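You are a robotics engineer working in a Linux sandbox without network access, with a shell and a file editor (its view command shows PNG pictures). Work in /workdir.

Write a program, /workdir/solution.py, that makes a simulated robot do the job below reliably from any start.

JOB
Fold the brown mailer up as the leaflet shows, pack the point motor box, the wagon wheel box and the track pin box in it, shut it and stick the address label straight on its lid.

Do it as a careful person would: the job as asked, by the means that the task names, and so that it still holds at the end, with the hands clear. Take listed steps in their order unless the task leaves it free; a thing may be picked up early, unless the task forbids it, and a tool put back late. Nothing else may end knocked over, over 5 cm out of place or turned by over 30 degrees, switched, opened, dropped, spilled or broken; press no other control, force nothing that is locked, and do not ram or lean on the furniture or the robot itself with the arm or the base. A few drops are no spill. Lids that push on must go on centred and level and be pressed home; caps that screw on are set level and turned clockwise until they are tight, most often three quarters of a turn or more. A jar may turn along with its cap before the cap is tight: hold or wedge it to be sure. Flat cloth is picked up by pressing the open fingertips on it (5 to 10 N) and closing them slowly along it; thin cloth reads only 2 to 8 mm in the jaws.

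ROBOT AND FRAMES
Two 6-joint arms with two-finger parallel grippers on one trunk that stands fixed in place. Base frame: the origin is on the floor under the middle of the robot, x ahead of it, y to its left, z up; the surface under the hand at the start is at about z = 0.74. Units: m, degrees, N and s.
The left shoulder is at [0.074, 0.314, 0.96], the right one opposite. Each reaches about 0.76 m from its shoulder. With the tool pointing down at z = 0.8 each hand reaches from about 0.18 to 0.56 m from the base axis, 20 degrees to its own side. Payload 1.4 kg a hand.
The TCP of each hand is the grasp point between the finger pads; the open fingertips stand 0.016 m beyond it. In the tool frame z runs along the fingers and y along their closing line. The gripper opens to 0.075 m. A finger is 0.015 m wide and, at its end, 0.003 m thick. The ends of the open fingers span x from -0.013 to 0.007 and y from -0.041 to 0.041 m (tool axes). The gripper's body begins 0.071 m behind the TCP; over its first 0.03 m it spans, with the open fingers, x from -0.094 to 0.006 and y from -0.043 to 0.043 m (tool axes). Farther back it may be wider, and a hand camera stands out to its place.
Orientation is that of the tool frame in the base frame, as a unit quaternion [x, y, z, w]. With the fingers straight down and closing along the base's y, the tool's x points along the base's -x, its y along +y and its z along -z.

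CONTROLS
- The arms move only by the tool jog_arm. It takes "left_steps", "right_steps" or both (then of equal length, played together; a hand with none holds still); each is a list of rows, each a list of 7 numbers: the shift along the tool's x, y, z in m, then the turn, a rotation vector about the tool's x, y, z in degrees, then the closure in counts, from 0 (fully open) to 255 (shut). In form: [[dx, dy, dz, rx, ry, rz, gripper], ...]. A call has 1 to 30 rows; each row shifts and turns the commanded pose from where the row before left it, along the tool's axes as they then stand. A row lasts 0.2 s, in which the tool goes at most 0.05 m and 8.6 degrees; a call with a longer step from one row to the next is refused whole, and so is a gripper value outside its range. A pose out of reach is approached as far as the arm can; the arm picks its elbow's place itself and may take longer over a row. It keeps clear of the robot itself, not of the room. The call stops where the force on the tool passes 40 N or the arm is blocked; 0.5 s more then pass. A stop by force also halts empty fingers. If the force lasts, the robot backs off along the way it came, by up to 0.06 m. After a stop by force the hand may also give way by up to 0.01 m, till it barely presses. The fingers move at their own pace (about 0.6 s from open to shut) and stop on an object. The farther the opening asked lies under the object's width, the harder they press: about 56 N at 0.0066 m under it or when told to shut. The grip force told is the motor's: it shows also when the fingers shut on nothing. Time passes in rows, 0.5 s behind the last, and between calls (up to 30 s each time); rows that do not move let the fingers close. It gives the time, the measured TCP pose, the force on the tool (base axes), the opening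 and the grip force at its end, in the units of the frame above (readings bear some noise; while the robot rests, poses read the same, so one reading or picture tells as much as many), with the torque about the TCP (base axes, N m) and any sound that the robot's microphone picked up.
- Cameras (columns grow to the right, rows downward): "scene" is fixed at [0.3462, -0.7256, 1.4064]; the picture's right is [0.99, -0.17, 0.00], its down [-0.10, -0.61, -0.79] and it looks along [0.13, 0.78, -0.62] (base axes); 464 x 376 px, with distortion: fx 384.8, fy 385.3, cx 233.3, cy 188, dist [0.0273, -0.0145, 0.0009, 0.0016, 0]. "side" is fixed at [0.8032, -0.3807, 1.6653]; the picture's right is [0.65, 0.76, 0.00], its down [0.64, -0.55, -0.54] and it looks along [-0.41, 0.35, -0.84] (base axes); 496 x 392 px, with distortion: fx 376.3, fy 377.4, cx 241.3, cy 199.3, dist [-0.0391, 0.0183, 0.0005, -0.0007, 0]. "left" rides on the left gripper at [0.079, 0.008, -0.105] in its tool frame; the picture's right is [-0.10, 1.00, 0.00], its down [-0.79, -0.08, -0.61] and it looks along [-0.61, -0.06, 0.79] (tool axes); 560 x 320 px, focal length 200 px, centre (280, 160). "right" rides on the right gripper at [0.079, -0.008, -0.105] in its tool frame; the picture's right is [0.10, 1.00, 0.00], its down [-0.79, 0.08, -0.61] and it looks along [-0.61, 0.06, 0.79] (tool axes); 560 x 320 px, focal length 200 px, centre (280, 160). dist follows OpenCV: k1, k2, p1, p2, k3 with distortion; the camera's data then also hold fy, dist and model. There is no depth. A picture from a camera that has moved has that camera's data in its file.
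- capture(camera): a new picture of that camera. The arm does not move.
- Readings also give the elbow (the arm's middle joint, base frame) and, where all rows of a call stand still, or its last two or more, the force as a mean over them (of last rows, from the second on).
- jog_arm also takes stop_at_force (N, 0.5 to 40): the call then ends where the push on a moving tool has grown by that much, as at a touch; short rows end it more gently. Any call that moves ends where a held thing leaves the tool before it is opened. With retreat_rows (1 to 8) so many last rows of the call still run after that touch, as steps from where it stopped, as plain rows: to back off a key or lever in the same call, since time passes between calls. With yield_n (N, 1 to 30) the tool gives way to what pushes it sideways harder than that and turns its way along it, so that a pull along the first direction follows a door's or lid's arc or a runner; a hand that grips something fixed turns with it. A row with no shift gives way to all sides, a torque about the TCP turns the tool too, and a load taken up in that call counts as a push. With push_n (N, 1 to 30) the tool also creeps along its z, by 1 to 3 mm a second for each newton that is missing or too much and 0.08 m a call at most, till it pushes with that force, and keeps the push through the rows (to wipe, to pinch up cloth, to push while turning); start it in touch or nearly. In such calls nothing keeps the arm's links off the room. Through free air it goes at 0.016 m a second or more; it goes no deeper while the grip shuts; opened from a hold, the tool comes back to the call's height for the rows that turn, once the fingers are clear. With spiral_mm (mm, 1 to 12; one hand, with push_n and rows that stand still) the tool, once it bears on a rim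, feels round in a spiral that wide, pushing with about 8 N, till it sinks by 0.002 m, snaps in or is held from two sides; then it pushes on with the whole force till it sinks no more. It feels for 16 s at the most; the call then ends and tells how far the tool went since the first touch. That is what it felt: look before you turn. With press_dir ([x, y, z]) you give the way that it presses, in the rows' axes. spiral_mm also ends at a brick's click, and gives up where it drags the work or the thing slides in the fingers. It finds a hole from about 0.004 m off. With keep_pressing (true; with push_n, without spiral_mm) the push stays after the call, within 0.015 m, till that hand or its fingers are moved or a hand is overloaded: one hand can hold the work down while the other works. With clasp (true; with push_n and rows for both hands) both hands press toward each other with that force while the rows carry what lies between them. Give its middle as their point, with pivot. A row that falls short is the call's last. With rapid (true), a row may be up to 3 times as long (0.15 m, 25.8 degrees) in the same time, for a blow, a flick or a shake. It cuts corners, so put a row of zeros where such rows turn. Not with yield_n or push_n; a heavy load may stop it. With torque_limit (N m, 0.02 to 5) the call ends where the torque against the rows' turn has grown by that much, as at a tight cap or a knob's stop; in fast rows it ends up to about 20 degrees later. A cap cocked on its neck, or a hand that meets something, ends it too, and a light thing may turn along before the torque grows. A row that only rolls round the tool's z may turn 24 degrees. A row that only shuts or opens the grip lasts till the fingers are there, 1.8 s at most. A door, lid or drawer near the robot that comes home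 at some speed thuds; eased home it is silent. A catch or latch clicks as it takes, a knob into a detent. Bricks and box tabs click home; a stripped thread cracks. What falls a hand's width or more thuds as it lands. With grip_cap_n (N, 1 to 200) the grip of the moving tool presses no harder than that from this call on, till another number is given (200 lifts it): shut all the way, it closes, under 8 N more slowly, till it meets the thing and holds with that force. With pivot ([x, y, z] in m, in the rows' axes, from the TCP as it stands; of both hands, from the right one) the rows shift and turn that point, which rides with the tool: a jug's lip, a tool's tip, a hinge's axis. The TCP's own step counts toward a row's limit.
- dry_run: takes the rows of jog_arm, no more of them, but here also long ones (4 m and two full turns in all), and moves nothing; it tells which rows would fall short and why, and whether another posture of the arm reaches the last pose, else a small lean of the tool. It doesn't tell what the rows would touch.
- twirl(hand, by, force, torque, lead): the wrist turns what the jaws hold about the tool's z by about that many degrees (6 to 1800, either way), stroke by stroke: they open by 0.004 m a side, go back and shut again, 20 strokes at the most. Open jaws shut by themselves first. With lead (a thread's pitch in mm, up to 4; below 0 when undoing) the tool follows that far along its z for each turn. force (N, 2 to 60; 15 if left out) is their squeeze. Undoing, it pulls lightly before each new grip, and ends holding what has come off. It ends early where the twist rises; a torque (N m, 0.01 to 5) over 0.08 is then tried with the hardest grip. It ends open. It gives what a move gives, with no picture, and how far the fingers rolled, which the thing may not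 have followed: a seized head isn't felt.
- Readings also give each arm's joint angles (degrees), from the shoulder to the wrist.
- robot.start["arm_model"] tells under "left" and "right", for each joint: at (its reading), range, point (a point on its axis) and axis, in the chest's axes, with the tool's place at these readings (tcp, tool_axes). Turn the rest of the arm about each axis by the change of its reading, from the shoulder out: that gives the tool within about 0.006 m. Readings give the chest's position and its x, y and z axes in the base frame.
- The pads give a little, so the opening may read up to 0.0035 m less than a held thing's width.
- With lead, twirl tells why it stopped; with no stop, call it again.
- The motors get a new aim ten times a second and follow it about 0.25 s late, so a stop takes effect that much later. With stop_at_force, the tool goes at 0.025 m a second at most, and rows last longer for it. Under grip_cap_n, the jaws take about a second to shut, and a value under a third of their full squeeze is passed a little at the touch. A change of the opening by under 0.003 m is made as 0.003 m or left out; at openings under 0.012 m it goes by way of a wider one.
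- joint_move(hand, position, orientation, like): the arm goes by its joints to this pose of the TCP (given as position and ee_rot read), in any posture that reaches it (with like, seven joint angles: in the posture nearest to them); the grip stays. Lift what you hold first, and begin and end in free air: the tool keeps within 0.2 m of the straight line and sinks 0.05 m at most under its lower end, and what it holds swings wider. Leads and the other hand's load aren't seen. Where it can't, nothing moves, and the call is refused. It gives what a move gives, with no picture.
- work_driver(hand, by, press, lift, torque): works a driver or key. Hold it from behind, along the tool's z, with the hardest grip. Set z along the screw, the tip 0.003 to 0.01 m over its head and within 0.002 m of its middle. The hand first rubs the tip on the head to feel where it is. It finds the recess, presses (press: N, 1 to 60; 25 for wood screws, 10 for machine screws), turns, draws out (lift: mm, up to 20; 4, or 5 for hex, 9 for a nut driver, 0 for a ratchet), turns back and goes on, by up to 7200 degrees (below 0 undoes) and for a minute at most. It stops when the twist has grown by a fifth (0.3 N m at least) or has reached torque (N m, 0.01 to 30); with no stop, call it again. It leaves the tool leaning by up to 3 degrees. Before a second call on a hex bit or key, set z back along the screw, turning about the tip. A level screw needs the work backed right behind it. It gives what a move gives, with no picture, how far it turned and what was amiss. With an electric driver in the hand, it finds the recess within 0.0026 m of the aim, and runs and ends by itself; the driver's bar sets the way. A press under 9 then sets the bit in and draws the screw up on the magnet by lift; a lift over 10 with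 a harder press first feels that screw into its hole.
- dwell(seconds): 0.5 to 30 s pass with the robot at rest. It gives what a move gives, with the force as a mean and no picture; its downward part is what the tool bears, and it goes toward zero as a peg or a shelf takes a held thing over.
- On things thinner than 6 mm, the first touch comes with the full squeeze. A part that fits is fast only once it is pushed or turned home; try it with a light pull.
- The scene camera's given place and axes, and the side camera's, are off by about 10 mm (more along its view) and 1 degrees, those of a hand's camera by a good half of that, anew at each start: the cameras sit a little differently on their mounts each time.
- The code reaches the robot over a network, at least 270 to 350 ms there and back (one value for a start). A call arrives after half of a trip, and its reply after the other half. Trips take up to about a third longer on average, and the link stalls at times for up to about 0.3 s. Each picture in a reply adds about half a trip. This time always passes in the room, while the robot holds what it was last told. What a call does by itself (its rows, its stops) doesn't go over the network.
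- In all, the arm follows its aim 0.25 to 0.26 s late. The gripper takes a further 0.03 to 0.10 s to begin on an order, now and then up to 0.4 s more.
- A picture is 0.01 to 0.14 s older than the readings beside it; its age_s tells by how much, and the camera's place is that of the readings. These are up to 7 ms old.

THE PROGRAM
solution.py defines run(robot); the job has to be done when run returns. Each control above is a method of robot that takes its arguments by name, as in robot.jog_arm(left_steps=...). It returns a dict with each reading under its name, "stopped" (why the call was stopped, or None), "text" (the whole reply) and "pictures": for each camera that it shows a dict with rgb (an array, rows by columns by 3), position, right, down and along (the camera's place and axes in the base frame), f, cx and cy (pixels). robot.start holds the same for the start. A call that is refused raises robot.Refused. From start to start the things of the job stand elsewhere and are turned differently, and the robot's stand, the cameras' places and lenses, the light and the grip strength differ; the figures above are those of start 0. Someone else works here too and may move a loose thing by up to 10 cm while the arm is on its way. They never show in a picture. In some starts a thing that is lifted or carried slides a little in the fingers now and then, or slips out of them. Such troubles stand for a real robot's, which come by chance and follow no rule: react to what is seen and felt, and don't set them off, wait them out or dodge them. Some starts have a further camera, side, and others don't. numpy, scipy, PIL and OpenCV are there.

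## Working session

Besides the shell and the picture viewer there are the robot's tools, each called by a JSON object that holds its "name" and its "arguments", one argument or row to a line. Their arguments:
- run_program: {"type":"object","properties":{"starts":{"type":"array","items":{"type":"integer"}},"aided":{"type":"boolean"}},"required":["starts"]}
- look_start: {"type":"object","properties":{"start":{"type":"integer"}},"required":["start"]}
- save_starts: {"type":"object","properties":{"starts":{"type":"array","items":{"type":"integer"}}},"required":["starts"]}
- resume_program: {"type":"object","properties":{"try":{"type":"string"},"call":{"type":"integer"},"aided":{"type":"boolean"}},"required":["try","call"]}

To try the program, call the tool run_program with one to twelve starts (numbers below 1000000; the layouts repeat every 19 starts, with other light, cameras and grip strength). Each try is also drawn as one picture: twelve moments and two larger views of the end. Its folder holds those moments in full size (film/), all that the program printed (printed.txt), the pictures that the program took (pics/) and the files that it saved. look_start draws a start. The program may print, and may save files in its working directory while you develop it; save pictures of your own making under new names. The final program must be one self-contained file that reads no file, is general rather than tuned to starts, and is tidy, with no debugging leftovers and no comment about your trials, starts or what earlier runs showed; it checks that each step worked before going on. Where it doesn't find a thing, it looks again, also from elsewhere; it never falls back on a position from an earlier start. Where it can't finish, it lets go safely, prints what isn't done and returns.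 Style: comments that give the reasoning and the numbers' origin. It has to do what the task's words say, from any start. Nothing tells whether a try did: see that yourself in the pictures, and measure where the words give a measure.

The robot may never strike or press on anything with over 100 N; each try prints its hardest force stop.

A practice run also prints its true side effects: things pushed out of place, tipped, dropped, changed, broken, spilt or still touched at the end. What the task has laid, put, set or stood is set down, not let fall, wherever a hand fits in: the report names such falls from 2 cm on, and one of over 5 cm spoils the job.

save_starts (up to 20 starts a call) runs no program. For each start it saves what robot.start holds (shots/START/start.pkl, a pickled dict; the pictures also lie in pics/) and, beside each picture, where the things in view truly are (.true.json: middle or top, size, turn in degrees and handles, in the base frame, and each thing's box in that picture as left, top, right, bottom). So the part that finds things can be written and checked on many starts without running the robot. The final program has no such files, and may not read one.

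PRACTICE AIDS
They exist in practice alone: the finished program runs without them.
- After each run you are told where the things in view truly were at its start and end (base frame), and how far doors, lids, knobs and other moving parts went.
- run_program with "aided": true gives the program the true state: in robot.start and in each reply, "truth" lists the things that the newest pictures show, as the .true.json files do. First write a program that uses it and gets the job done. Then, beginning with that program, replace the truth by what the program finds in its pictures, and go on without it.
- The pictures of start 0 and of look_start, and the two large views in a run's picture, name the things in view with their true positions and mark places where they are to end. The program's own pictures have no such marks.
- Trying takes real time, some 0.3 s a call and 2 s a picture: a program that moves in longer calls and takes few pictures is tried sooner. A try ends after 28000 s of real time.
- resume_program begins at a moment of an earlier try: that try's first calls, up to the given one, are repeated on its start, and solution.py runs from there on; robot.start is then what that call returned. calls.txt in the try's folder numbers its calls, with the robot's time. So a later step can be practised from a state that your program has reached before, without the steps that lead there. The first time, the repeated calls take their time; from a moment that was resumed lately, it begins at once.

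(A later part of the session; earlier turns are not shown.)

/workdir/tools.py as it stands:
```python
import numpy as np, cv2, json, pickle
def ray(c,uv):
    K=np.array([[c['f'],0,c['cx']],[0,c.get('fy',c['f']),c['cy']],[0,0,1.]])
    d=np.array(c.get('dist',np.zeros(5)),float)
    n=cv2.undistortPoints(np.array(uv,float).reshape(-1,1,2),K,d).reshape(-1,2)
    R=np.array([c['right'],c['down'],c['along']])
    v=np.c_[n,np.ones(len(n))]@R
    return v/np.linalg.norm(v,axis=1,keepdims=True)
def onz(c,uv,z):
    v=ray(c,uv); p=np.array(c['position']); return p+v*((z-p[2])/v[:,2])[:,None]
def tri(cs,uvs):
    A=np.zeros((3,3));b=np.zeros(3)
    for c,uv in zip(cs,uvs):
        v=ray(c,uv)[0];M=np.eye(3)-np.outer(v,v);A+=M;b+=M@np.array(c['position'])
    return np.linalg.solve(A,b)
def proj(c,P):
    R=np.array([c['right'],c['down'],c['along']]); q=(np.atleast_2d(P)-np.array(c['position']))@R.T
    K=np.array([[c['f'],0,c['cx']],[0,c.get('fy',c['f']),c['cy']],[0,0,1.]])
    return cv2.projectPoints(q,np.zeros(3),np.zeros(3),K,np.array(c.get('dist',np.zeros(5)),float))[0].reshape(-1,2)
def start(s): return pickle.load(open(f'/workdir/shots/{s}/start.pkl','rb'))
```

View /workdir/v/a.png

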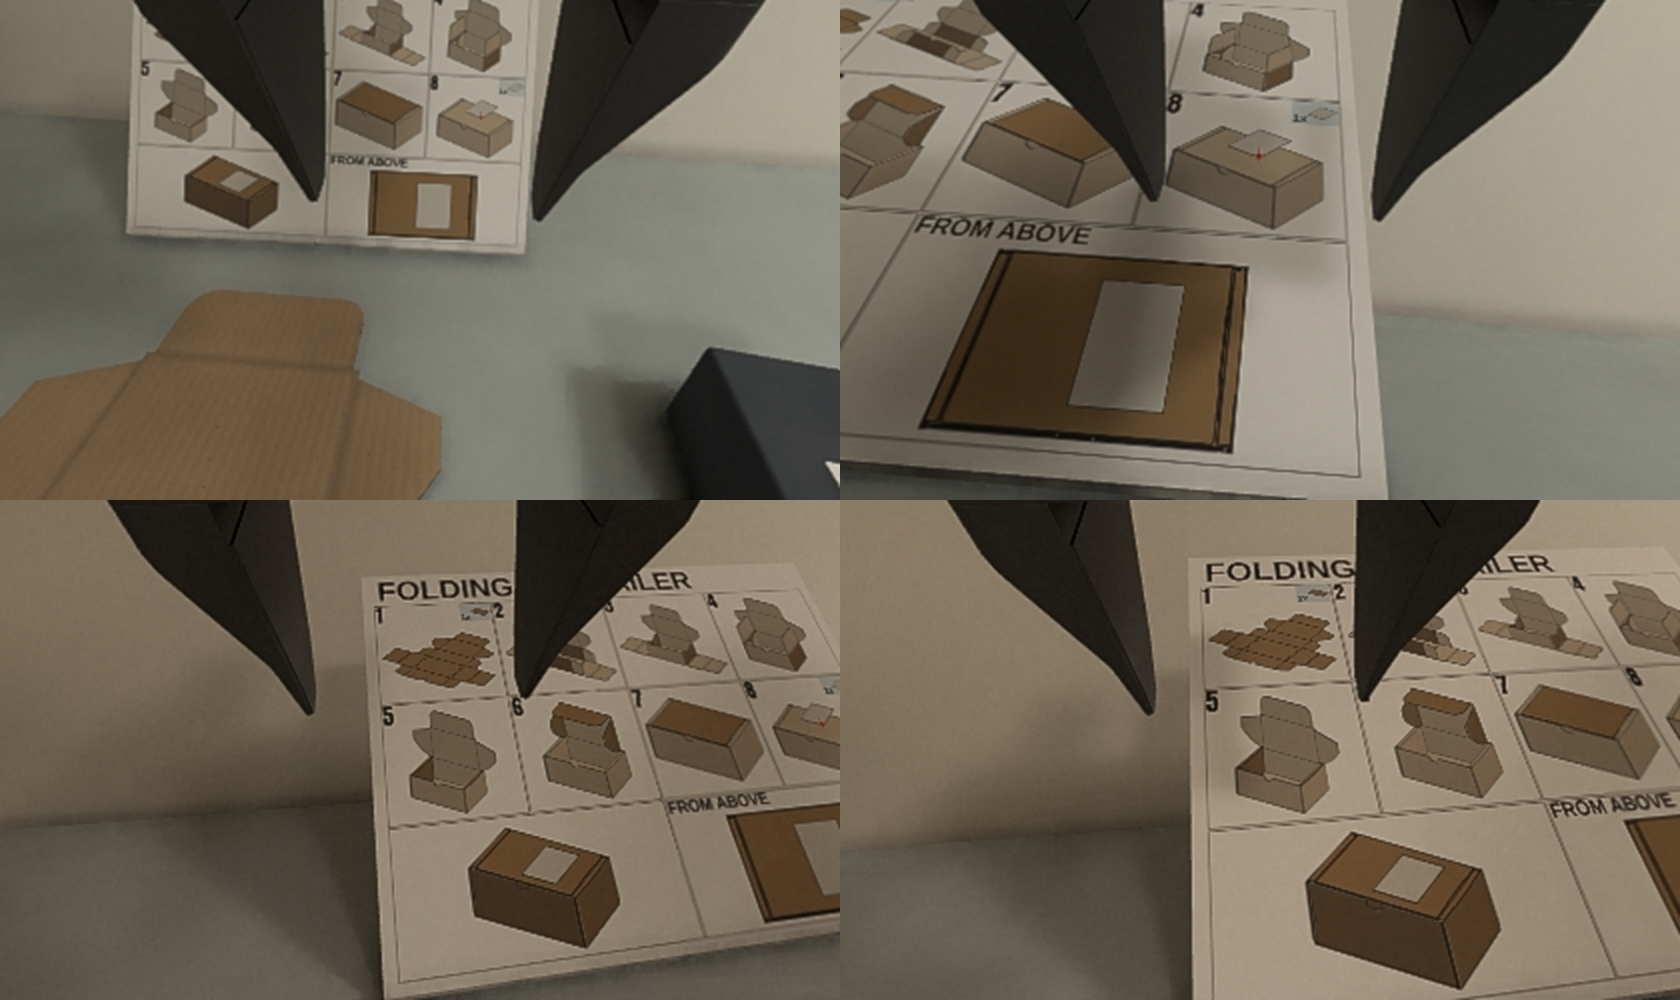

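```bash
cd /workdir; python3 -c "import mujoco" 2>&1 | tail -1; python3 -c "import matplotlib" 2>&1 | tail -1;python3 -c "import numba" 2>&1 | tail -1; which gcc g++ cc; python3 -c "
import json,glob,numpy as np,collections,cv2,scipy
print(cv2.__version__,scipy.__version__,np.__version__)
D=collections.defaultdict(list)
for s in range(19):
    T={}
    for f in glob.glob(f'shots/{s}/pics/*.true.json'):
        for t in json.load(open(f))['things']: T[t['name']]=t
    m=T['brown mailer'];a=np.radians(m['yaw']+90);c=np.array(m['centre'])
    if 'brown mailer left inner wall' in T and 'brown mailer right wall top' in T:
        d=np.array(T['brown mailer left inner wall']['centre'])-T['brown mailer right wall top']['centre']; a=np.arctan2(-d[0],d[1])
    R=np.array([[np.cos(a),-np.sin(a),0],[np.sin(a),np.cos(a),0],[0,0,1]])
    for n,t in T.items():
        if 'pivot' in t:
            D[n].append(np.r_[(t['centre']-c)@R,(t['pivot']-c)@R,((t['handles'][0]-c)@R if 'handles' in t else np.zeros(3)),np.array(t['shut_open'])/1000])
for n,v in D.items(): print(n[13:],len(v),(np.mean(v,0)*1000).round(1)[[0,1,3,4,5,6,7,9,10]])
"
```

```text
ModuleNotFoundError: No module named 'matplotlib'
ModuleNotFoundError: No module named 'numba'
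4.12.0 1.16.1 2.3.5
right front ear 15 [ -91.6 -115.1  -93.7  -89.7    0.   -87.7 -134.4   90.     0. ]
front wall 15 [-92.7   0.  -56.6  -0.1   0.    0.    0.   90.    0. ]
right outer wall 17 [ 0.000e+00 -1.299e+02 -1.000e-01 -9.330e+01  0.000e+00  0.000e+00
  0.000e+00  9.000e+01  0.000e+00]
right wall top 17 [ 0.000e+00 -1.698e+02 -1.000e-01 -1.663e+02  0.000e+00  0.000e+00
  0.000e+00  9.000e+01  0.000e+00]
right inner wall 14 [ 0.000e+00 -2.091e+02  2.000e-01 -1.731e+02  0.000e+00  0.000e+00
 -2.373e+02  9.000e+01  0.000e+00]
right back ear 15 [  91.6 -115.2   93.7  -89.9    0.    87.7 -134.3   90.     0. ]
back wall 14 [93.2 -0.  56.5  0.   0.   0.   0.  90.   0. ]
left front ear 13 [-91.7 115.2 -93.8  89.6   0.  -87.8 134.4  90.    0. ]
left outer wall 14 [-0.000e+00  1.301e+02 -1.000e-01  9.340e+01  0.000e+00  0.000e+00
  0.000e+00  9.000e+01  0.000e+00]
left back ear 12 [ 91.6 115.3  93.8  90.    0.   87.7 134.5  90.    0. ]
left inner wall 9 [-2.000e-01  2.092e+02 -2.000e-01  1.731e+02  0.000e+00 -4.000e-01
  2.374e+02  9.000e+01  0.000e+00]
left wall top 8 [ -0.3 169.8  -0.2 166.4   0.    0.    0.   90.    0. ]
right lid wing 4 [ 184.2 -109.1  183.   -81.6    0.   194.6 -137.8   90.     0. ]
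lid 3 [ 1.849e+02 -1.000e-01  1.298e+02  2.000e-01  0.000e+00  0.000e+00
  0.000e+00  9.000e+01  0.000e+00]
left lid wing 1 [183.9 109.  182.6  82.    0.  194.6 137.9  90.    0. ]which: no gcc in (/usr/local/sbin:/usr/local/bin:/usr/sbin:/usr/bin:/sbin:/bin)
which: no g++ in (/usr/local/sbin:/usr/local/bin:/usr/sbin:/usr/bin:/sbin:/bin)
which: no cc in (/usr/local/sbin:/usr/local/bin:/usr/sbin:/usr/bin:/sbin:/bin)
```

```bash
cd /workdir; cat > t1.py <<'EOF'
from tools import *
from PIL import Image, ImageDraw
def rect(c,org,yaw,z=0.743,s=2500,u=(-0.15,0.34),v=(-0.27,0.27)):
    U,V=np.meshgrid(np.arange(u[0],u[1],1/s),np.arange(v[1],v[0],-1/s))
    a=np.radians(yaw);P=np.stack([org[0]+U*np.cos(a)-V*np.sin(a),org[1]+U*np.sin(a)+V*np.cos(a),0*U+z],-1)
    uv=proj(c,P.reshape(-1,3)).reshape(*U.shape,2).astype(np.float32)
    return cv2.remap(c['rgb'],uv[...,0],uv[...,1],cv2.INTER_CUBIC)
P=start(0)['pictures']
im=rect(P['side'],(0.381,-0.015),0.6)
im=Image.fromarray(im);d=ImageDraw.Draw(im)
for u in np.arange(-0.15,0.34,0.05): d.line([((u+0.15)*2500,0),((u+0.15)*2500,15)],fill=(255,255,0)); d.text(((u+0.15)*2500+2,15),f'{u*1000:.0f}')
for v in np.arange(-0.25,0.27,0.05): d.line([(0,(0.27-v)*2500),(15,(0.27-v)*2500)],fill=(255,255,0)); d.text((17,(0.27-v)*2500),f'{v*1000:.0f}')
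im.save('v/a.png')
EOF
python3 t1.py
```

```text
(no output)
```

View /workdir/v/a.png

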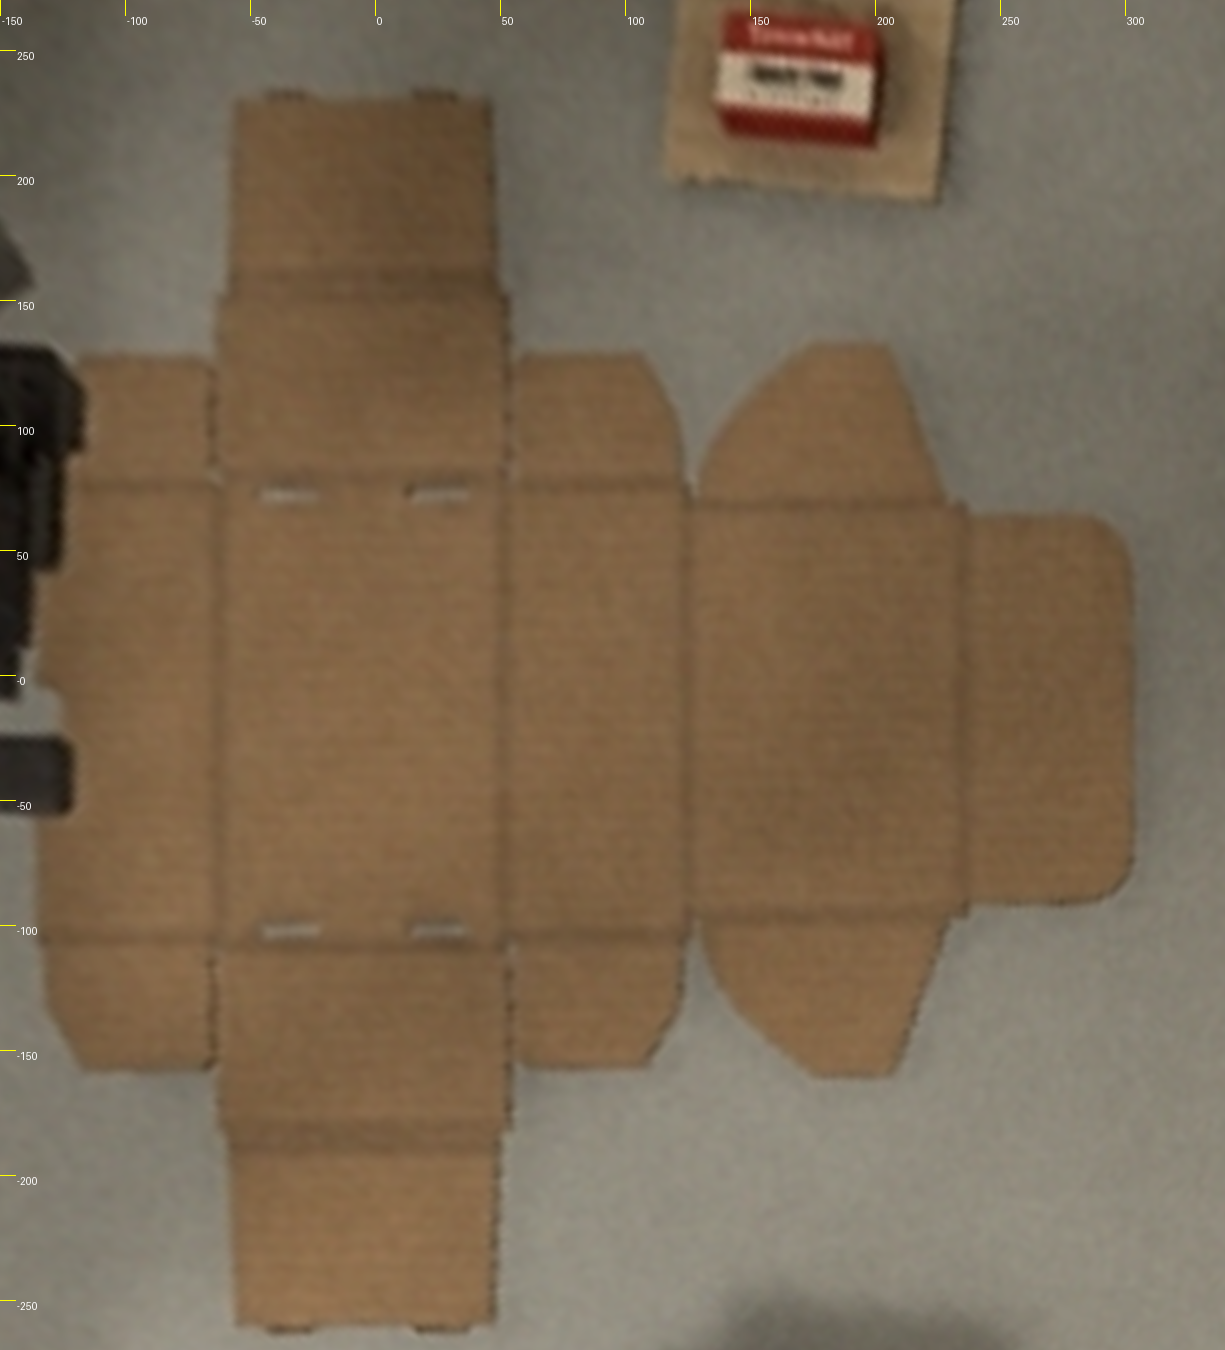

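```bash
cd /workdir; cat > dev.py <<'EOF'
import numpy as np, pickle, time
from scipy.spatial.transform import Rotation as Rot
class Rec:
    """Wraps the robot and records every call."""
    def __init__(s,robot):
        s.r=robot; s.start=robot.start; s.Refused=robot.Refused; s.log=[('start',{},robot.start)]; s.f=open('log.txt','w')
    def __getattr__(s,n):
        def f(**k):
            r=getattr(s.r,n)(**k); s.log.append((n,k,r)); return r
        return f
    def save(s): pickle.dump(s.log,open('log.pkl','wb'))
    def p(s,*a): print(*[np.round(x,4) if isinstance(x,np.ndarray) else x for x in a],file=s.f,flush=True)
def pose(r,h): return np.array(r[h+'_position']), Rot.from_quat(r[h+'_ee_rot'])
def rows_to(p0,R0,p1,R1,g,step=0.04,deg=7.5):
    rv=(R0.inv()*R1).as_rotvec()
    n=int(max(1,np.ceil(np.linalg.norm(p1-p0)/step),np.ceil(np.degrees(np.linalg.norm(rv))/deg)))
    out=[];R=R0
    for i in range(n):
        out.append([*R.inv().apply((p1-p0)/n),*np.degrees(rv/n),g]); R=R*Rot.from_rotvec(rv/n)
    return [[float(x) for x in o] for o in out]
def frame(z,y):
    z=np.array(z,float);z/=np.linalg.norm(z);y=np.array(y,float);y-=z*(y@z);y/=np.linalg.norm(y)
    return Rot.from_matrix(np.c_[np.cross(y,z),y,z])
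DOWN=frame([0,0,-1],[0,1,0])
def ori(yaw=0,pitch=0,roll=0):
    "pitch>0: fingers point forward (along yaw); roll>0: fingers point to the left"
    return Rot.from_euler('ZYX',[yaw,-pitch,roll],degrees=True)*DOWN
EOF
cat > solution.py <<'EOF'
import sys; sys.path.insert(0,'/workdir')
from dev import *
def run(robot):
    b=Rec(robot); r=b.start
    def go(h,p,R,g=0,**k):
        nonlocal r
        p0,R0=pose(r,h); p=np.array(p,float)
        rows=rows_to(p0,R0,p,R,g,**k)
        for i in range(0,len(rows),30): r=b.jog_arm(**{h+'_steps':rows[i:i+30]})
        p1,R1=pose(r,h)
        b.p(h,'err',(p1-p)*1000,np.degrees((R1*R.inv()).as_rotvec()).round(2),r['stopped'],r[h+'_ft_force'])
    T={t['name']:t for t in r['truth']}; c=np.array(T['brown mailer']['centre'])
    rng=np.random.default_rng(1)
    go('left',[0.3,0.5,0.97],DOWN)
    for h,s in (('right',-1),('left',1)):
        for k in range(22):
            R=ori(rng.uniform(-20,100)*-s,rng.uniform(-25,35),rng.uniform(-30,30))
            t=c+[rng.uniform(-0.05,0.12),rng.uniform(-0.08,0.08),0]
            d=rng.uniform(0.07,0.2)
            p=t-R.apply([0,0,d])
            go(h,p,R,0)
            if k%3==0: go(h,p,R,0); go(h,p,R,0)
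            b.capture(camera=h)
        go(h,[0.3,0.45*s,0.97],DOWN)
        b.capture(camera='scene'); b.capture(camera='side')
    b.save()
EOF
```

```text
(no output)
```

{"name": "run_program", "arguments": {
  "starts": [0],
  "aided": true
}}

```text
start 0: the program ran to its end; ended at 162 s after 127 calls; force stops 0; side effects: none; picture: runs/003_start0/film.png
truly, at the start (base frame, m): brown mailer middle [0.381, -0.015, 0.741], turned -89.0 degrees; point motor box middle [0.573, 0.393, 0.754], turned -5.0 degrees; brown mailer inside top [0.385, -0.015, 0.743], turned -89.0 degrees; wagon wheel box middle [0.565, 0.311, 0.754], turned -5.0 degrees; track pin box middle [0.557, 0.229, 0.754], turned -5.0 degrees; address label middle [0.507, -0.368, 0.815], turned -97.0 degrees; brown mailer right front ear middle [0.291, -0.131, 0.741], turned to -0.0 degrees (shut 90.0, open 0.0); brown mailer front wall middle [0.288, -0.016, 0.741], turned to 0.0 degrees (shut 90.0, open 0.0); brown mailer right outer wall middle [0.382, -0.145, 0.741], turned to -0.0 degrees (shut 90.0, open 0.0); brown mailer right wall top middle [0.383, -0.185, 0.741], turned to 0.0 degrees (shut 90.0, open 0.0); brown mailer right inner wall middle [0.383, -0.224, 0.741], turned to 0.0 degrees (shut 90.0, open 0.0); brown mailer right back ear middle [0.474, -0.13, 0.741], turned to 0.0 degrees (shut 90.0, open 0.0); brown mailer back wall middle [0.474, -0.014, 0.741], turned to -0.0 degrees (shut 90.0, open 0.0); brown mailer left front ear middle [0.288, 0.099, 0.741], turned to -0.0 degrees (shut 90.0, open 0.0); brown mailer left outer wall middle [0.38, 0.115, 0.741], turned to -0.0 degrees (shut 90.0, open 0.0); brown mailer left back ear middle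 [0.472, 0.101, 0.741], turned to 0.0 degrees (shut 90.0, open 0.0)
truly, at the end (base frame, m): brown mailer middle [0.381, -0.015, 0.741], turned -89.0 degrees; point motor box middle [0.573, 0.393, 0.754], turned -5.0 degrees; brown mailer inside top [0.385, -0.015, 0.743], turned -89.0 degrees; wagon wheel box middle [0.565, 0.311, 0.754], turned -5.0 degrees; track pin box middle [0.557, 0.229, 0.754], turned -5.0 degrees; address label middle [0.507, -0.368, 0.815], turned -97.0 degrees; label feeder middle [0.55, -0.373, 0.777], turned -97.0 degrees; brown mailer right inner wall middle [0.383, -0.224, 0.741], turned to 0.0 degrees (shut 90.0, open 0.0); brown mailer left inner wall middle [0.379, 0.194, 0.741], turned to 0.0 degrees (shut 90.0, open 0.0); brown mailer right wall top middle [0.383, -0.185, 0.741], turned to 0.0 degrees (shut 90.0, open 0.0); order board middle [0.565, 0.313, 0.743], turned -5.0 degrees; brown mailer left wall top middle [0.38, 0.155, 0.741], turned to 0.0 degrees (shut 90.0, open 0.0); brown mailer right outer wall middle [0.382, -0.145, 0.741], turned to -0.0 degrees (shut 90.0, open 0.0); brown mailer right front ear middle [0.291, -0.131, 0.741], turned to -0.0 degrees (shut 90.0, open 0.0); brown mailer left outer wall middle [0.38, 0.115, 0.741], turned to -0.0 degrees (shut 90.0, open 0.0); brown mailer left front ear middle [0.288, 0.099, 0.741], turned to -0.0 degrees (shut 90.0, open 0.0)
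truly, parts that move: brown mailer right front ear turns from 90 (shut) to 0 (open) degrees: -0 at the start, -0 to -0 on the way, -0 at the end; brown mailer front wall turns from 90 (shut) to 0 (open) degrees: 0 at the start, 0 to 0 on the way, 0 at the end; brown mailer right outer wall turns from 90 (shut) to 0 (open) degrees: -0 at the start, -0 to -0 on the way, -0 at the end; brown mailer right wall top turns from 90 (shut) to 0 (open) degrees: 0 at the start, 0 to 0 on the way, 0 at the end; brown mailer right inner wall turns from 90 (shut) to 0 (open) degrees: 0 at the start, 0 to 0 on the way, 0 at the end; brown mailer right back ear turns from 90 (shut) to 0 (open) degrees: 0 at the start, 0 to 0 on the way, 0 at the end; brown mailer back wall turns from 90 (shut) to 0 (open) degrees: -0 at the start, -0 to -0 on the way, -0 at the end; brown mailer left front ear turns from 90 (shut) to 0 (open) degrees: -0 at the start, -0 to -0 on the way, -0 at the end
```

```bash
cd /workdir; head -30 runs/*3_start0/log.txt
```

```text
left err [0.3 1.4 1.1] [ 0.11  0.11 -0.34] None [2.0, 0.9, 1.3]
right err [-0.0439  0.7274 -0.2266] [0.24 0.26 0.05] None [0.9, 0.3, 1.0]
right err [ 0.0561 -0.2726 -0.5266] [-0.04  0.15 -0.16] None [0.8, 0.3, 0.1]
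right err [ 0.1561 -0.8726 -0.1266] [-0.07  0.16 -0.06] None [0.5, 0.1, -0.8]
right err [-0.0272 -0.0903  0.7343] [-0.17 -0.97 -0.11] None [-1.3, -2.4, -0.9]
right err [-0.4563  0.582  -2.9488] [-0.09  0.72  0.86] None [0.5, 1.5, -0.8]
right err [ 1.1835 -1.3568  3.0396] [-0.06 -0.84 -0.74] None [-2.3, -1.2, 0.0]
right err [ 0.2835  0.3432 -0.3604] [-0.04  0.25 -0.14] None [-1.9, -1.1, 0.0]
right err [ 0.3835 -0.0568  0.2396] [-0.04  0.25 -0.14] None [-2.0, -0.3, 0.0]
right err [-0.442  -0.1547 -1.2975] [0.2  0.26 0.07] None [1.1, 0.4, 0.4]
right err [-79.1006 -93.0743   4.3654] [ 22.05 -13.96  33.47] None [-2.6, -1.4, -0.7]
right err [-6.9401 -2.0969  0.4612] [-1.05  1.79 -0.03] None [0.1, -1.0, -0.4]
right err [-0.3401 -1.1969  0.0612] [-0.09  0.14 -0.39] None [1.6, 2.1, 0.1]
right err [ 0.6599 -0.0969  0.9612] [ 0.01  0.02 -0.38] None [-0.6, -1.1, 0.3]
right err [-77.8902  31.4482  11.7393] [ -7.99 -14.37 -35.51] None [-2.5, -2.1, -0.3]
right err [-7.276  -4.5837  3.203 ] [-1.18  2.07  0.77] None [1.3, 1.3, 0.1]
right err [-39.492  -33.5395  18.4931] [ -3.21 -17.4   -2.23] None [-1.5, -0.3, -0.7]
right err [-22.592  -25.8395  13.8931] [ -1.31 -21.18  -2.68] None [-1.7, -0.5, 0.0]
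right err [-19.292  -24.0395  13.5931] [ -0.83 -21.76  -2.75] None [-0.4, -0.5, -0.2]
right err [  1.7689 -57.0643  32.6426] [ 13.92 -24.55 -14.9 ] None [-1.1, -0.9, 0.0]
right err [-29.7958 -12.2742   8.0345] [-3.04  8.16 -0.03] None [0.8, 0.7, -1.6]
right err [ 0.5768 -0.6446  0.5539] [ 0.46 -1.32  0.07] None [-0.8, -1.3, -0.9]
right err [ 0.7768  0.3554 -0.7461] [ 0.55 -0.92  0.07] None [0.4, 1.1, 1.0]
right err [ 0.8768  0.2554 -0.8461] [ 0.55 -0.92  0.07] None [-0.2, -0.4, 0.9]
right err [-3.1753 -3.182  -2.3883] [-0.87  0.55  0.26] None [0.1, 1.0, 0.3]
right err [-1.89   -0.8608 -7.3645] [21.7  -9.48 -0.11] None [-1.5, -2.1, 0.0]
right err [-6.8541 -5.306   4.5159] [-1.9   2.13  0.02] None [0.8, 2.2, 0.2]
right err [-1.1541 -0.506  -0.1841] [-0.36  0.11  0.16] None [-1.3, 0.0, 0.2]
right err [-0.4541 -0.506  -0.0841] [-0.14 -0.07 -0.14] None [-0.1, 1.1, -0.2]
right err [0.5883 1.3978 2.028 ] [ 0.46 -0.29  0.08] None [2.2, 1.1, 0.1]
```

```bash
cd /workdir; cat > t2.py <<'EOF'
from tools import *
import sys
from scipy.spatial.transform import Rotation as Rot
np.set_printoptions(precision=3,suppress=True,linewidth=170)
L=pickle.load(open('runs/003_start0/log.pkl','rb'))
S=L[0][2]
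def fk(m,q):
    R=np.eye(3);p=np.zeros(3)
    for j in range(7):
        if j==2: continue
        a=np.array(m['axis'][j]);a/=np.linalg.norm(a);c=np.array(m['point'][j])
        Rj=Rot.from_rotvec(a*np.radians(q[j]-m['at'][j])).as_matrix()
        p=p+R@(c-Rj@c);R=R@Rj
    return p+R@np.array(m['tcp'])+[0,0,0.96],R@np.array(m['tool_axes']).T
for n,k,r in L[1:]:
    if n=='capture' and k['camera'] in('left','right'):
        h=k['camera'];p,R=fk(S['arm_model'][h],r[h+'_joint angles']); c=r['pictures'][h]
        Rr=Rot.from_quat(r[h+'_ee_rot'])
        if np.random.rand()<0.35: print(h,np.array(r[h+'_joint angles']),(p-r[h+'_position'])*1000,np.degrees((Rot.from_matrix(R)*Rr.inv()).as_rotvec()),Rr.inv().apply(c['position']-r[h+'_position'])*1000,Rr.inv().apply(c['along']))
for s in range(0,19,3):
    d=start(s)
    for h in ('left','right'):
        m=d['arm_model'][h]; p,R=fk(m,np.zeros(7)); c=d['pictures'][h];Rr=Rot.from_quat(d[h+'_ee_rot'])
        print(s,h,p*1000,Rot.from_matrix(R).as_rotvec(degrees=True),Rr.inv().apply(c['position']-d[h+'_position'])*1000,Rr.inv().apply(c['along']),c['f'],c['cx'],c['cy'],c['rgb'].shape,c.get('dist'))
from PIL import Image
ims=[r['pictures'][k['camera']]['rgb'] for n,k,r in L[1:] if n=='capture' and k['camera'] in('left','right')]
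Image.fromarray(np.vstack([np.hstack(ims[i*9:i*9+9:3]) for i in range(4)])).save('v/a.png')
EOF
python3 t2.py
```

```text
Traceback (most recent call last):
  File "/workdir/t2.py", line 17, in <module>
    h=k['camera'];p,R=fk(S['arm_model'][h],r[h+'_joint angles']); c=r['pictures'][h]
                                           ~^^^^^^^^^^^^^^^^^^^
KeyError: 'right_joint angles'
```

View /workdir/v/a.png

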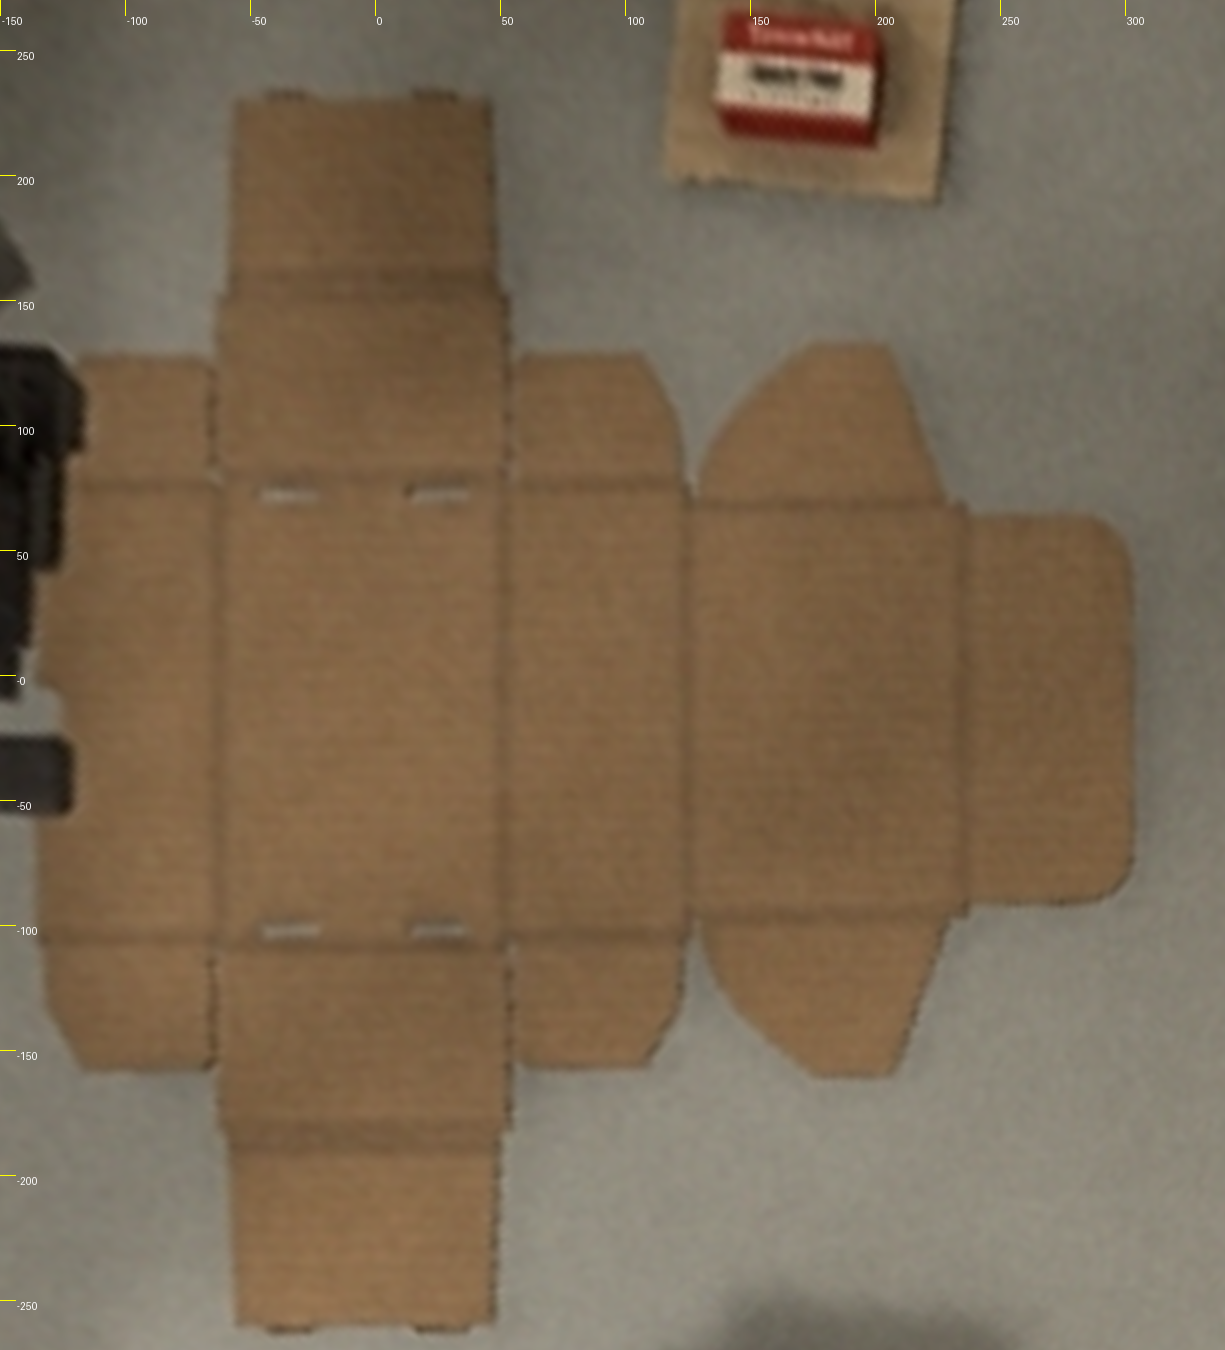

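```bash
cd /workdir; sed -i 's/^for n,k,r in L\[1:\]:$/for n,k,r in L[1:]:\n    if n=="jog_arm": last=r\n    r={**last,**r}/' t2.py; python3 t2.py
```

```text
right [ 43.   26.4   0.  110.7  11.5 112.2   1.5] [0.302 0.428 0.442] [ 0.035 -0.107 -0.   ] [  78.102   -8.161 -104.635] [-0.608  0.058  0.791]
right [37.  57.5  0.  36.2 85.4 83.7 23.1] [ 0.128  0.142 -0.123] [ 0.058 -0.03   0.015] [  77.968   -7.667 -105.473] [-0.609  0.061  0.791]
right [24.4 72.6  0.  17.2 80.2 72.6 25.6] [ 0.248 -0.336 -0.187] [-0.002 -0.065  0.081] [  78.486   -8.146 -104.805] [-0.604  0.057  0.795]
right [24.4 71.6  0.  19.2 79.4 72.5 25.7] [ 0.13  -0.423  0.061] [ 0.008 -0.034 -0.035] [  78.88    -7.842 -104.897] [-0.606  0.057  0.794]
right [ 48.7  49.7   0.   45.4  87.   85.8 -38.8] [ 0.097  0.058 -0.536] [ 0.04   0.103 -0.073] [  79.089   -9.021 -105.258] [-0.61  0.06  0.79]
right [ 50.8  54.2   0.   56.8  81.8  99.2 -11.7] [ 0.506 -0.171  0.238] [-0.032 -0.028 -0.065] [  78.339   -9.009 -105.413] [-0.608  0.061  0.791]
right [ 42.8  65.4   0.   29.3  82.  104.4  50.5] [ 0.133  0.049 -0.038] [-0.018  0.029 -0.034] [  78.878   -7.669 -104.331] [-0.605  0.056  0.794]
right [ 54.5  61.    0.   39.5  87.3 105.1 -24.2] [0.046 0.3   0.343] [ 0.088 -0.141 -0.157] [  78.768   -8.466 -105.452] [-0.611  0.057  0.79 ]
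right [34.8 62.4  0.  36.9 85.4 89.4 25.9] [ 0.057  0.003 -0.238] [-0.037  0.108 -0.09 ] [  78.111   -7.828 -105.585] [-0.608  0.058  0.792]
left [ 34.7  73.5   0.   16.8  81.2  75.3 -25.3] [-0.017  0.189 -0.435] [-0.01   0.026  0.011] [  79.445    8.344 -104.011] [-0.61  -0.061  0.79 ]
left [ 59.9  36.8   0.   91.7  45.5 126.9  58.6] [ 0.221 -0.14   0.485] [-0.045 -0.004  0.088] [  79.462    7.711 -104.406] [-0.608 -0.06   0.792]
left [ 26.3  75.8   0.   18.2  87.9  64.8 -17.7] [-0.135 -0.038 -0.405] [ 0.035  0.155 -0.051] [  79.16     8.342 -104.332] [-0.606 -0.061  0.793]
left [ 53.9  33.6   0.   88.6  48.4 110.9 -49.5] [-0.146 -0.179 -0.169] [0.009 0.072 0.021] [  79.125    7.69  -104.316] [-0.609 -0.061  0.791]
left [ 27.4  29.6   0.  101.6  26.5  63.4   3.5] [ 0.155 -0.173 -0.174] [-0.078 -0.023 -0.026] [  80.085    8.515 -104.162] [-0.609 -0.06   0.791]
left [37.5 78.1  0.  16.2 77.7 83.  21.9] [ 0.087  0.302 -0.09 ] [ 0.064 -0.056 -0.035] [  79.429    8.35  -104.222] [-0.608 -0.06   0.792]
0 left [  64.049  133.705 1543.076] [89.995 -0.004  0.003] [  79.256    8.008 -104.041] [-0.608 -0.06   0.792] 200.0 280.0 160.0 (320, 560, 3) None
0 right [  64.081 -133.724 1542.976] [-89.996   0.005  -0.001] [  78.214   -7.308 -105.602] [-0.609  0.059  0.791] 200.0 280.0 160.0 (320, 560, 3) None
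3 left [  64.028  133.581 1543.224] [90.001  0.006 -0.001] [  79.48     8.071 -104.354] [-0.61  -0.058  0.79 ] 200.0 280.0 160.0 (320, 560, 3) None
3 right [  63.844 -133.599 1542.939] [-90.     -0.004  -0.003] [  78.834   -6.883 -105.518] [-0.608  0.061  0.791] 200.0 280.0 160.0 (320, 560, 3) None
6 left [  64.078  133.719 1542.897] [89.998 -0.003 -0.006] [  79.008    7.343 -104.256] [-0.607 -0.06   0.793] 200.0 280.0 160.0 (320, 560, 3) None
6 right [  63.996 -133.673 1543.113] [-89.996  -0.007  -0.003] [  80.13    -8.307 -105.539] [-0.609  0.059  0.791] 200.0 280.0 160.0 (320, 560, 3) None
9 left [  64.038  133.641 1543.017] [89.996 -0.    -0.004] [  79.455    8.22  -104.325] [-0.609 -0.06   0.791] 200.0 280.0 160.0 (320, 560, 3) None
9 right [  63.951 -133.658 1543.009] [-90.002  -0.002   0.005] [  78.892   -6.749 -105.358] [-0.609  0.059  0.791] 200.0 280.0 160.0 (320, 560, 3) None
12 left [  64.025  133.644 1542.906] [90.001  0.009 -0.006] [  79.379    8.051 -104.182] [-0.61  -0.058  0.79 ] 200.0 280.0 160.0 (320, 560, 3) None
12 right [  64.051 -133.616 1542.96 ] [-90.004   0.01    0.004] [  79.463   -7.172 -105.394] [-0.61   0.061  0.79 ] 200.0 280.0 160.0 (320, 560, 3) None
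15 left [  64.097  133.633 1542.924] [90.004 -0.    -0.005] [  78.849    7.553 -103.951] [-0.608 -0.06   0.791] 200.0 280.0 160.0 (320, 560, 3) None
15 right [  64.082 -133.716 1542.828] [-89.999   0.001  -0.008] [  79.102   -8.561 -105.463] [-0.608  0.058  0.792] 200.0 280.0 160.0 (320, 560, 3) None
18 left [  63.942  133.684 1543.049] [89.995 -0.003  0.005] [  79.676    7.713 -104.326] [-0.611 -0.06   0.79 ] 200.0 280.0 160.0 (320, 560, 3) None
18 right [  64.015 -133.608 1543.074] [-90.004   0.004  -0.004] [  81.448   -7.492 -103.248] [-0.611  0.059  0.79 ] 200.0 280.0 160.0 (320, 560, 3) None
```

```bash
cd /workdir; cat > flat.py <<'EOF'
from tools import *
from scipy.spatial.transform import Rotation as Rot
from scipy.optimize import least_squares
from scipy.ndimage import map_coordinates
np.set_printoptions(precision=3,suppress=True,linewidth=170)
# half outline (v>0), mm; None breaks the line
HALF=[(-129,11),(-129,90),None,(-127.5,91),(-126,121),(-113,142),(-61,142),None,(-58,144),(-58,166.3),None,(-53,174),(-52,244),None,(-20,244),(20,244),None,
 (52,244),(53,174),None,(58,166.3),(58,144),None,(61,142),(113,142),(126,121),(127.5,95),None,(138,100),(152,122),(181,146),(211,146),(233,85),None,(241,77.5),(290,77.5),None,(308,60),(308,0)]
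def samples(H=HALF,step=5):
    P=[];N=[];I=[]
    for s in (1,-1):
        for i,(a,b) in enumerate(zip(H[:-1],H[1:])):
            if a is None or b is None: continue
            a=np.array(a,float);b=np.array(b,float);l=np.linalg.norm(b-a);t=(b-a)/l;n=np.array([-t[1],t[0]])
            k=max(1,int((l-4)/step))
            for x in 2+(np.arange(k)+.5)*(l-4)/k: P.append((a+t*x)*[1,s]);N.append(n*[1,s]);I.append(i)
    return np.array(P)/1000,np.array(N),np.array(I)
def chroma(rgb):
    f=cv2.GaussianBlur(rgb.astype(np.float32),(0,0),0.7)
    return f
def cam_with(c,x):
    R=Rot.from_rotvec(x[3:]).as_matrix(); d=dict(c); d['position']=np.array(c['position'])+x[:3]
    for k in('right','down','along'): d[k]=R@np.array(c[k])
    return d
def measure(f,c,P,N,w):
    z=np.where(((np.array(c['position'])-P)*N).sum(1)>0,0.740,0.743);P=P.copy();P[:,2]=z
    T=np.cross(N,[0,0,1.])
    a=proj(c,P);t=proj(c,P+T*0.001)-a;n=np.c_[t[:,1],-t[:,0]];n/=np.linalg.norm(n,axis=1,keepdims=True)
    n*=np.sign(((proj(c,P+N*0.001)-a)*n).sum(1))[:,None]
    s=np.arange(-w-3,w+3.01,0.5);uv=a[:,None]+n[:,None]*s[None,:,None]
    H,W=f.shape[:2]
    ok=(uv[...,0].min(1)>1)&(uv[...,0].max(1)<W-2)&(uv[...,1].min(1)>1)&(uv[...,1].max(1)<H-2)&((P-c['position'])@c['along']>0.03)
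    v=cv2.remap(f,uv[...,0].astype(np.float32),uv[...,1].astype(np.float32),cv2.INTER_LINEAR)
    ch=(v[...,0]-v[...,2])/(v.sum(-1)+10);d=v[...,0]-v[...,2]
    g=ch[:,:-12]-ch[:,12:]; g2=(d[:,4:-8]-d[:,8:-4])
    sc=g2*(g>0.06);k=sc.argmax(1);i=np.arange(len(k))
    k=np.clip(k,1,sc.shape[1]-2);y0,y1,y2=g2[i,k-1],g2[i,k],g2[i,k+1]
    off=s[k+6]+0.5*np.clip(0.5*(y0-y2)/np.minimum(y0-2*y1+y2,-1e-6),-1,1)
    ok&=(g[i,k]>0.08)&(v[i,k+12].sum(-1)>0.65*v[i,k].sum(-1))&(abs(off)<w-0.3)
    return P[ok],a[ok]+n[ok]*off[ok,None],n[ok],ok
def fit(c,org,yaw,H=HALF,ws=(20,14,8,4,2.5,2.5)):
    p,n,I=samples(H);a=np.radians(yaw);R=np.array([[np.cos(a),-np.sin(a)],[np.sin(a),np.cos(a)]])
    P=np.c_[p@R.T+org,np.full(len(p),0.743)];N=np.c_[n@R.T,np.zeros(len(p))]
    f=chroma(c['rgb']);x=np.zeros(6)
    for w in ws:
        Q,m,nn,ok=measure(f,cam_with(c,x),P,N,w)
        res=lambda x:((proj(cam_with(c,x),Q)-m)*nn).sum(1)
        x=least_squares(lambda x:np.r_[res(x),x/np.r_[[0.02]*3,[0.06]*3]*w/4],x,loss='cauchy',f_scale=w/5).x
    return x,Q,m,nn,res(x),I[ok],N[ok]
def shots(run):
    L=pickle.load(open(run+'/log.pkl','rb'));out=[];last=L[0][2]
    for n,k,r in L[1:]:
        if n=='jog_arm': last=r
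        if n=='capture': out.append((k['camera'],last,r['pictures'][k['camera']]))
    return L[0][2],out
if __name__=='__main__':
    S,sh=shots('runs/003_start0');D=[];E={}
    for h,r,c in sh:
        x,Q,m,nn,res,I,N=fit(c,np.array([0.381,-0.015]),0.65)
        c2=cam_with(c,x);sc=((proj(c2,Q+N*0.001)-proj(c2,Q))*nn).sum(1)
        for i,e in zip(I,-res/sc): E.setdefault(i,[]).append(e)
        if h in('left','right'):
            Rt=Rot.from_quat(r[h+'_ee_rot']);dp=c2['position']+Rot.from_rotvec(x[3:]).apply(r[h+'_position']-c['position'])-r[h+'_position']
            if len(D)%3==0: print(h,len(Q),np.median(abs(res)).round(2),dp*1000,np.degrees(x[3:]),np.array(r[h+'_joint angles']))
            D.append((h,r,c,Q,m,nn,x,res))
    pickle.dump(D,open('cal0.pkl','wb'))
    for i in sorted(E): print(HALF[i],HALF[i+1],len(E[i]),np.percentile(E[i],[25,50,75]).round(1))
EOF
python3 flat.py
```

```text
right 129 0.13 [ -0.399  -9.372 -13.978] [-0.912  2.622 -0.383] [ 43.   26.4   0.  110.7  11.5 112.2   1.5]
right 167 0.18 [-2.149 -2.721 -0.549] [-0.264  2.474 -1.421] [24.7 50.3  0.  47.5 85.7 72.6 21.1]
right 212 0.17 [-2.455 -6.615 -7.581] [-1.233  2.476 -1.028] [47.9 36.9  0.  68.1 74.1 97.1 63.6]
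right 126 0.21 [-7.59  -5.992 -7.244] [ 0.234  2.218 -0.62 ] [24.4 72.6  0.  17.2 80.2 72.6 25.6]
right 130 0.16 [  0.663 -12.607  -4.099] [-1.587  2.48  -0.758] [ 48.7  49.7   0.   45.4  87.   85.8 -38.8]
right 144 0.13 [ -2.538 -10.768  -6.002] [-1.623  1.795 -1.517] [ 50.8  54.2   0.   56.8  81.8  99.2 -11.7]
right 160 0.15 [  0.742 -15.941  -9.636] [-1.951  1.635 -1.399] [ 61.4  26.1   0.   94.   58.6 108.1 -40.1]
right 139 0.17 [-1.594 -5.689 -5.52 ] [-0.673  2.352 -1.339] [34.8 62.4  0.  36.9 85.4 89.4 25.9]
left 159 0.19 [-6.014  9.719 -3.128] [-0.145  1.146  0.964] [30.9 44.1  0.  81.2 35.6 73.9 -9.1]
left 184 0.14 [-5.5   10.171 -3.039] [0.018 0.824 1.064] [45.5 25.4  0.  85.  53.3 88.3 -8.9]
left 164 0.28 [-3.442  7.037  0.253] [0.205 0.959 1.429] [ 26.3  75.8   0.   18.2  87.9  64.8 -17.7]
left 150 0.26 [-4.772  5.436  0.457] [-0.489  0.042  1.696] [31.8 62.8  0.  33.3 87.7 83.1 29.7]
left 149 0.12 [-6.043  1.535 -5.25 ] [-0.005  0.063  1.557] [ 45.7  65.7   0.   23.7  85.5 106.6  58.2]
left 181 0.16 [-1.513 11.63  -3.037] [-0.007  1.123  1.323] [ 26.8  36.7   0.   97.3  27.3  73.2 -62.4]
left 113 0.15 [-4.611 10.932 -2.997] [0.5   1.306 0.957] [40.3 48.7  0.  76.9 36.1 72.4  8.7]
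(-129, 11) (-129, 90) 606 [0.  0.2 0.3]
(-127.5, 91) (-126, 121) 167 [-0.8 -0.6 -0.3]
(-126, 121) (-113, 142) 108 [-2.1 -1.8 -1.4]
(-113, 142) (-61, 142) 307 [-0.2  0.   0.2]
(-58, 144) (-58, 166.3) 111 [-0.6 -0.3 -0.1]
(-53, 174) (-52, 244) 457 [-1.  -0.5 -0.1]
(-20, 244) (20, 244) 350 [-0.2  0.1  0.5]
(52, 244) (53, 174) 740 [-0.5 -0.   0.4]
(58, 166.3) (58, 144) 191 [-0.1  0.2  0.4]
(61, 142) (113, 142) 610 [0.  0.2 0.4]
(113, 142) (126, 121) 266 [-1.3 -1.1 -0.7]
(126, 121) (127.5, 95) 253 [-0.3  0.   0.2]
(138, 100) (152, 122) 248 [-0.2  0.3  0.8]
(152, 122) (181, 146) 354 [0.1 0.7 1.2]
(181, 146) (211, 146) 267 [-0.1  0.1  0.4]
(211, 146) (233, 85) 720 [-0.1  0.1  0.4]
(241, 77.5) (290, 77.5) 612 [-0.5 -0.1  0.1]
(308, 60) (308, 0) 799 [-0.4 -0.1  0.1]
```

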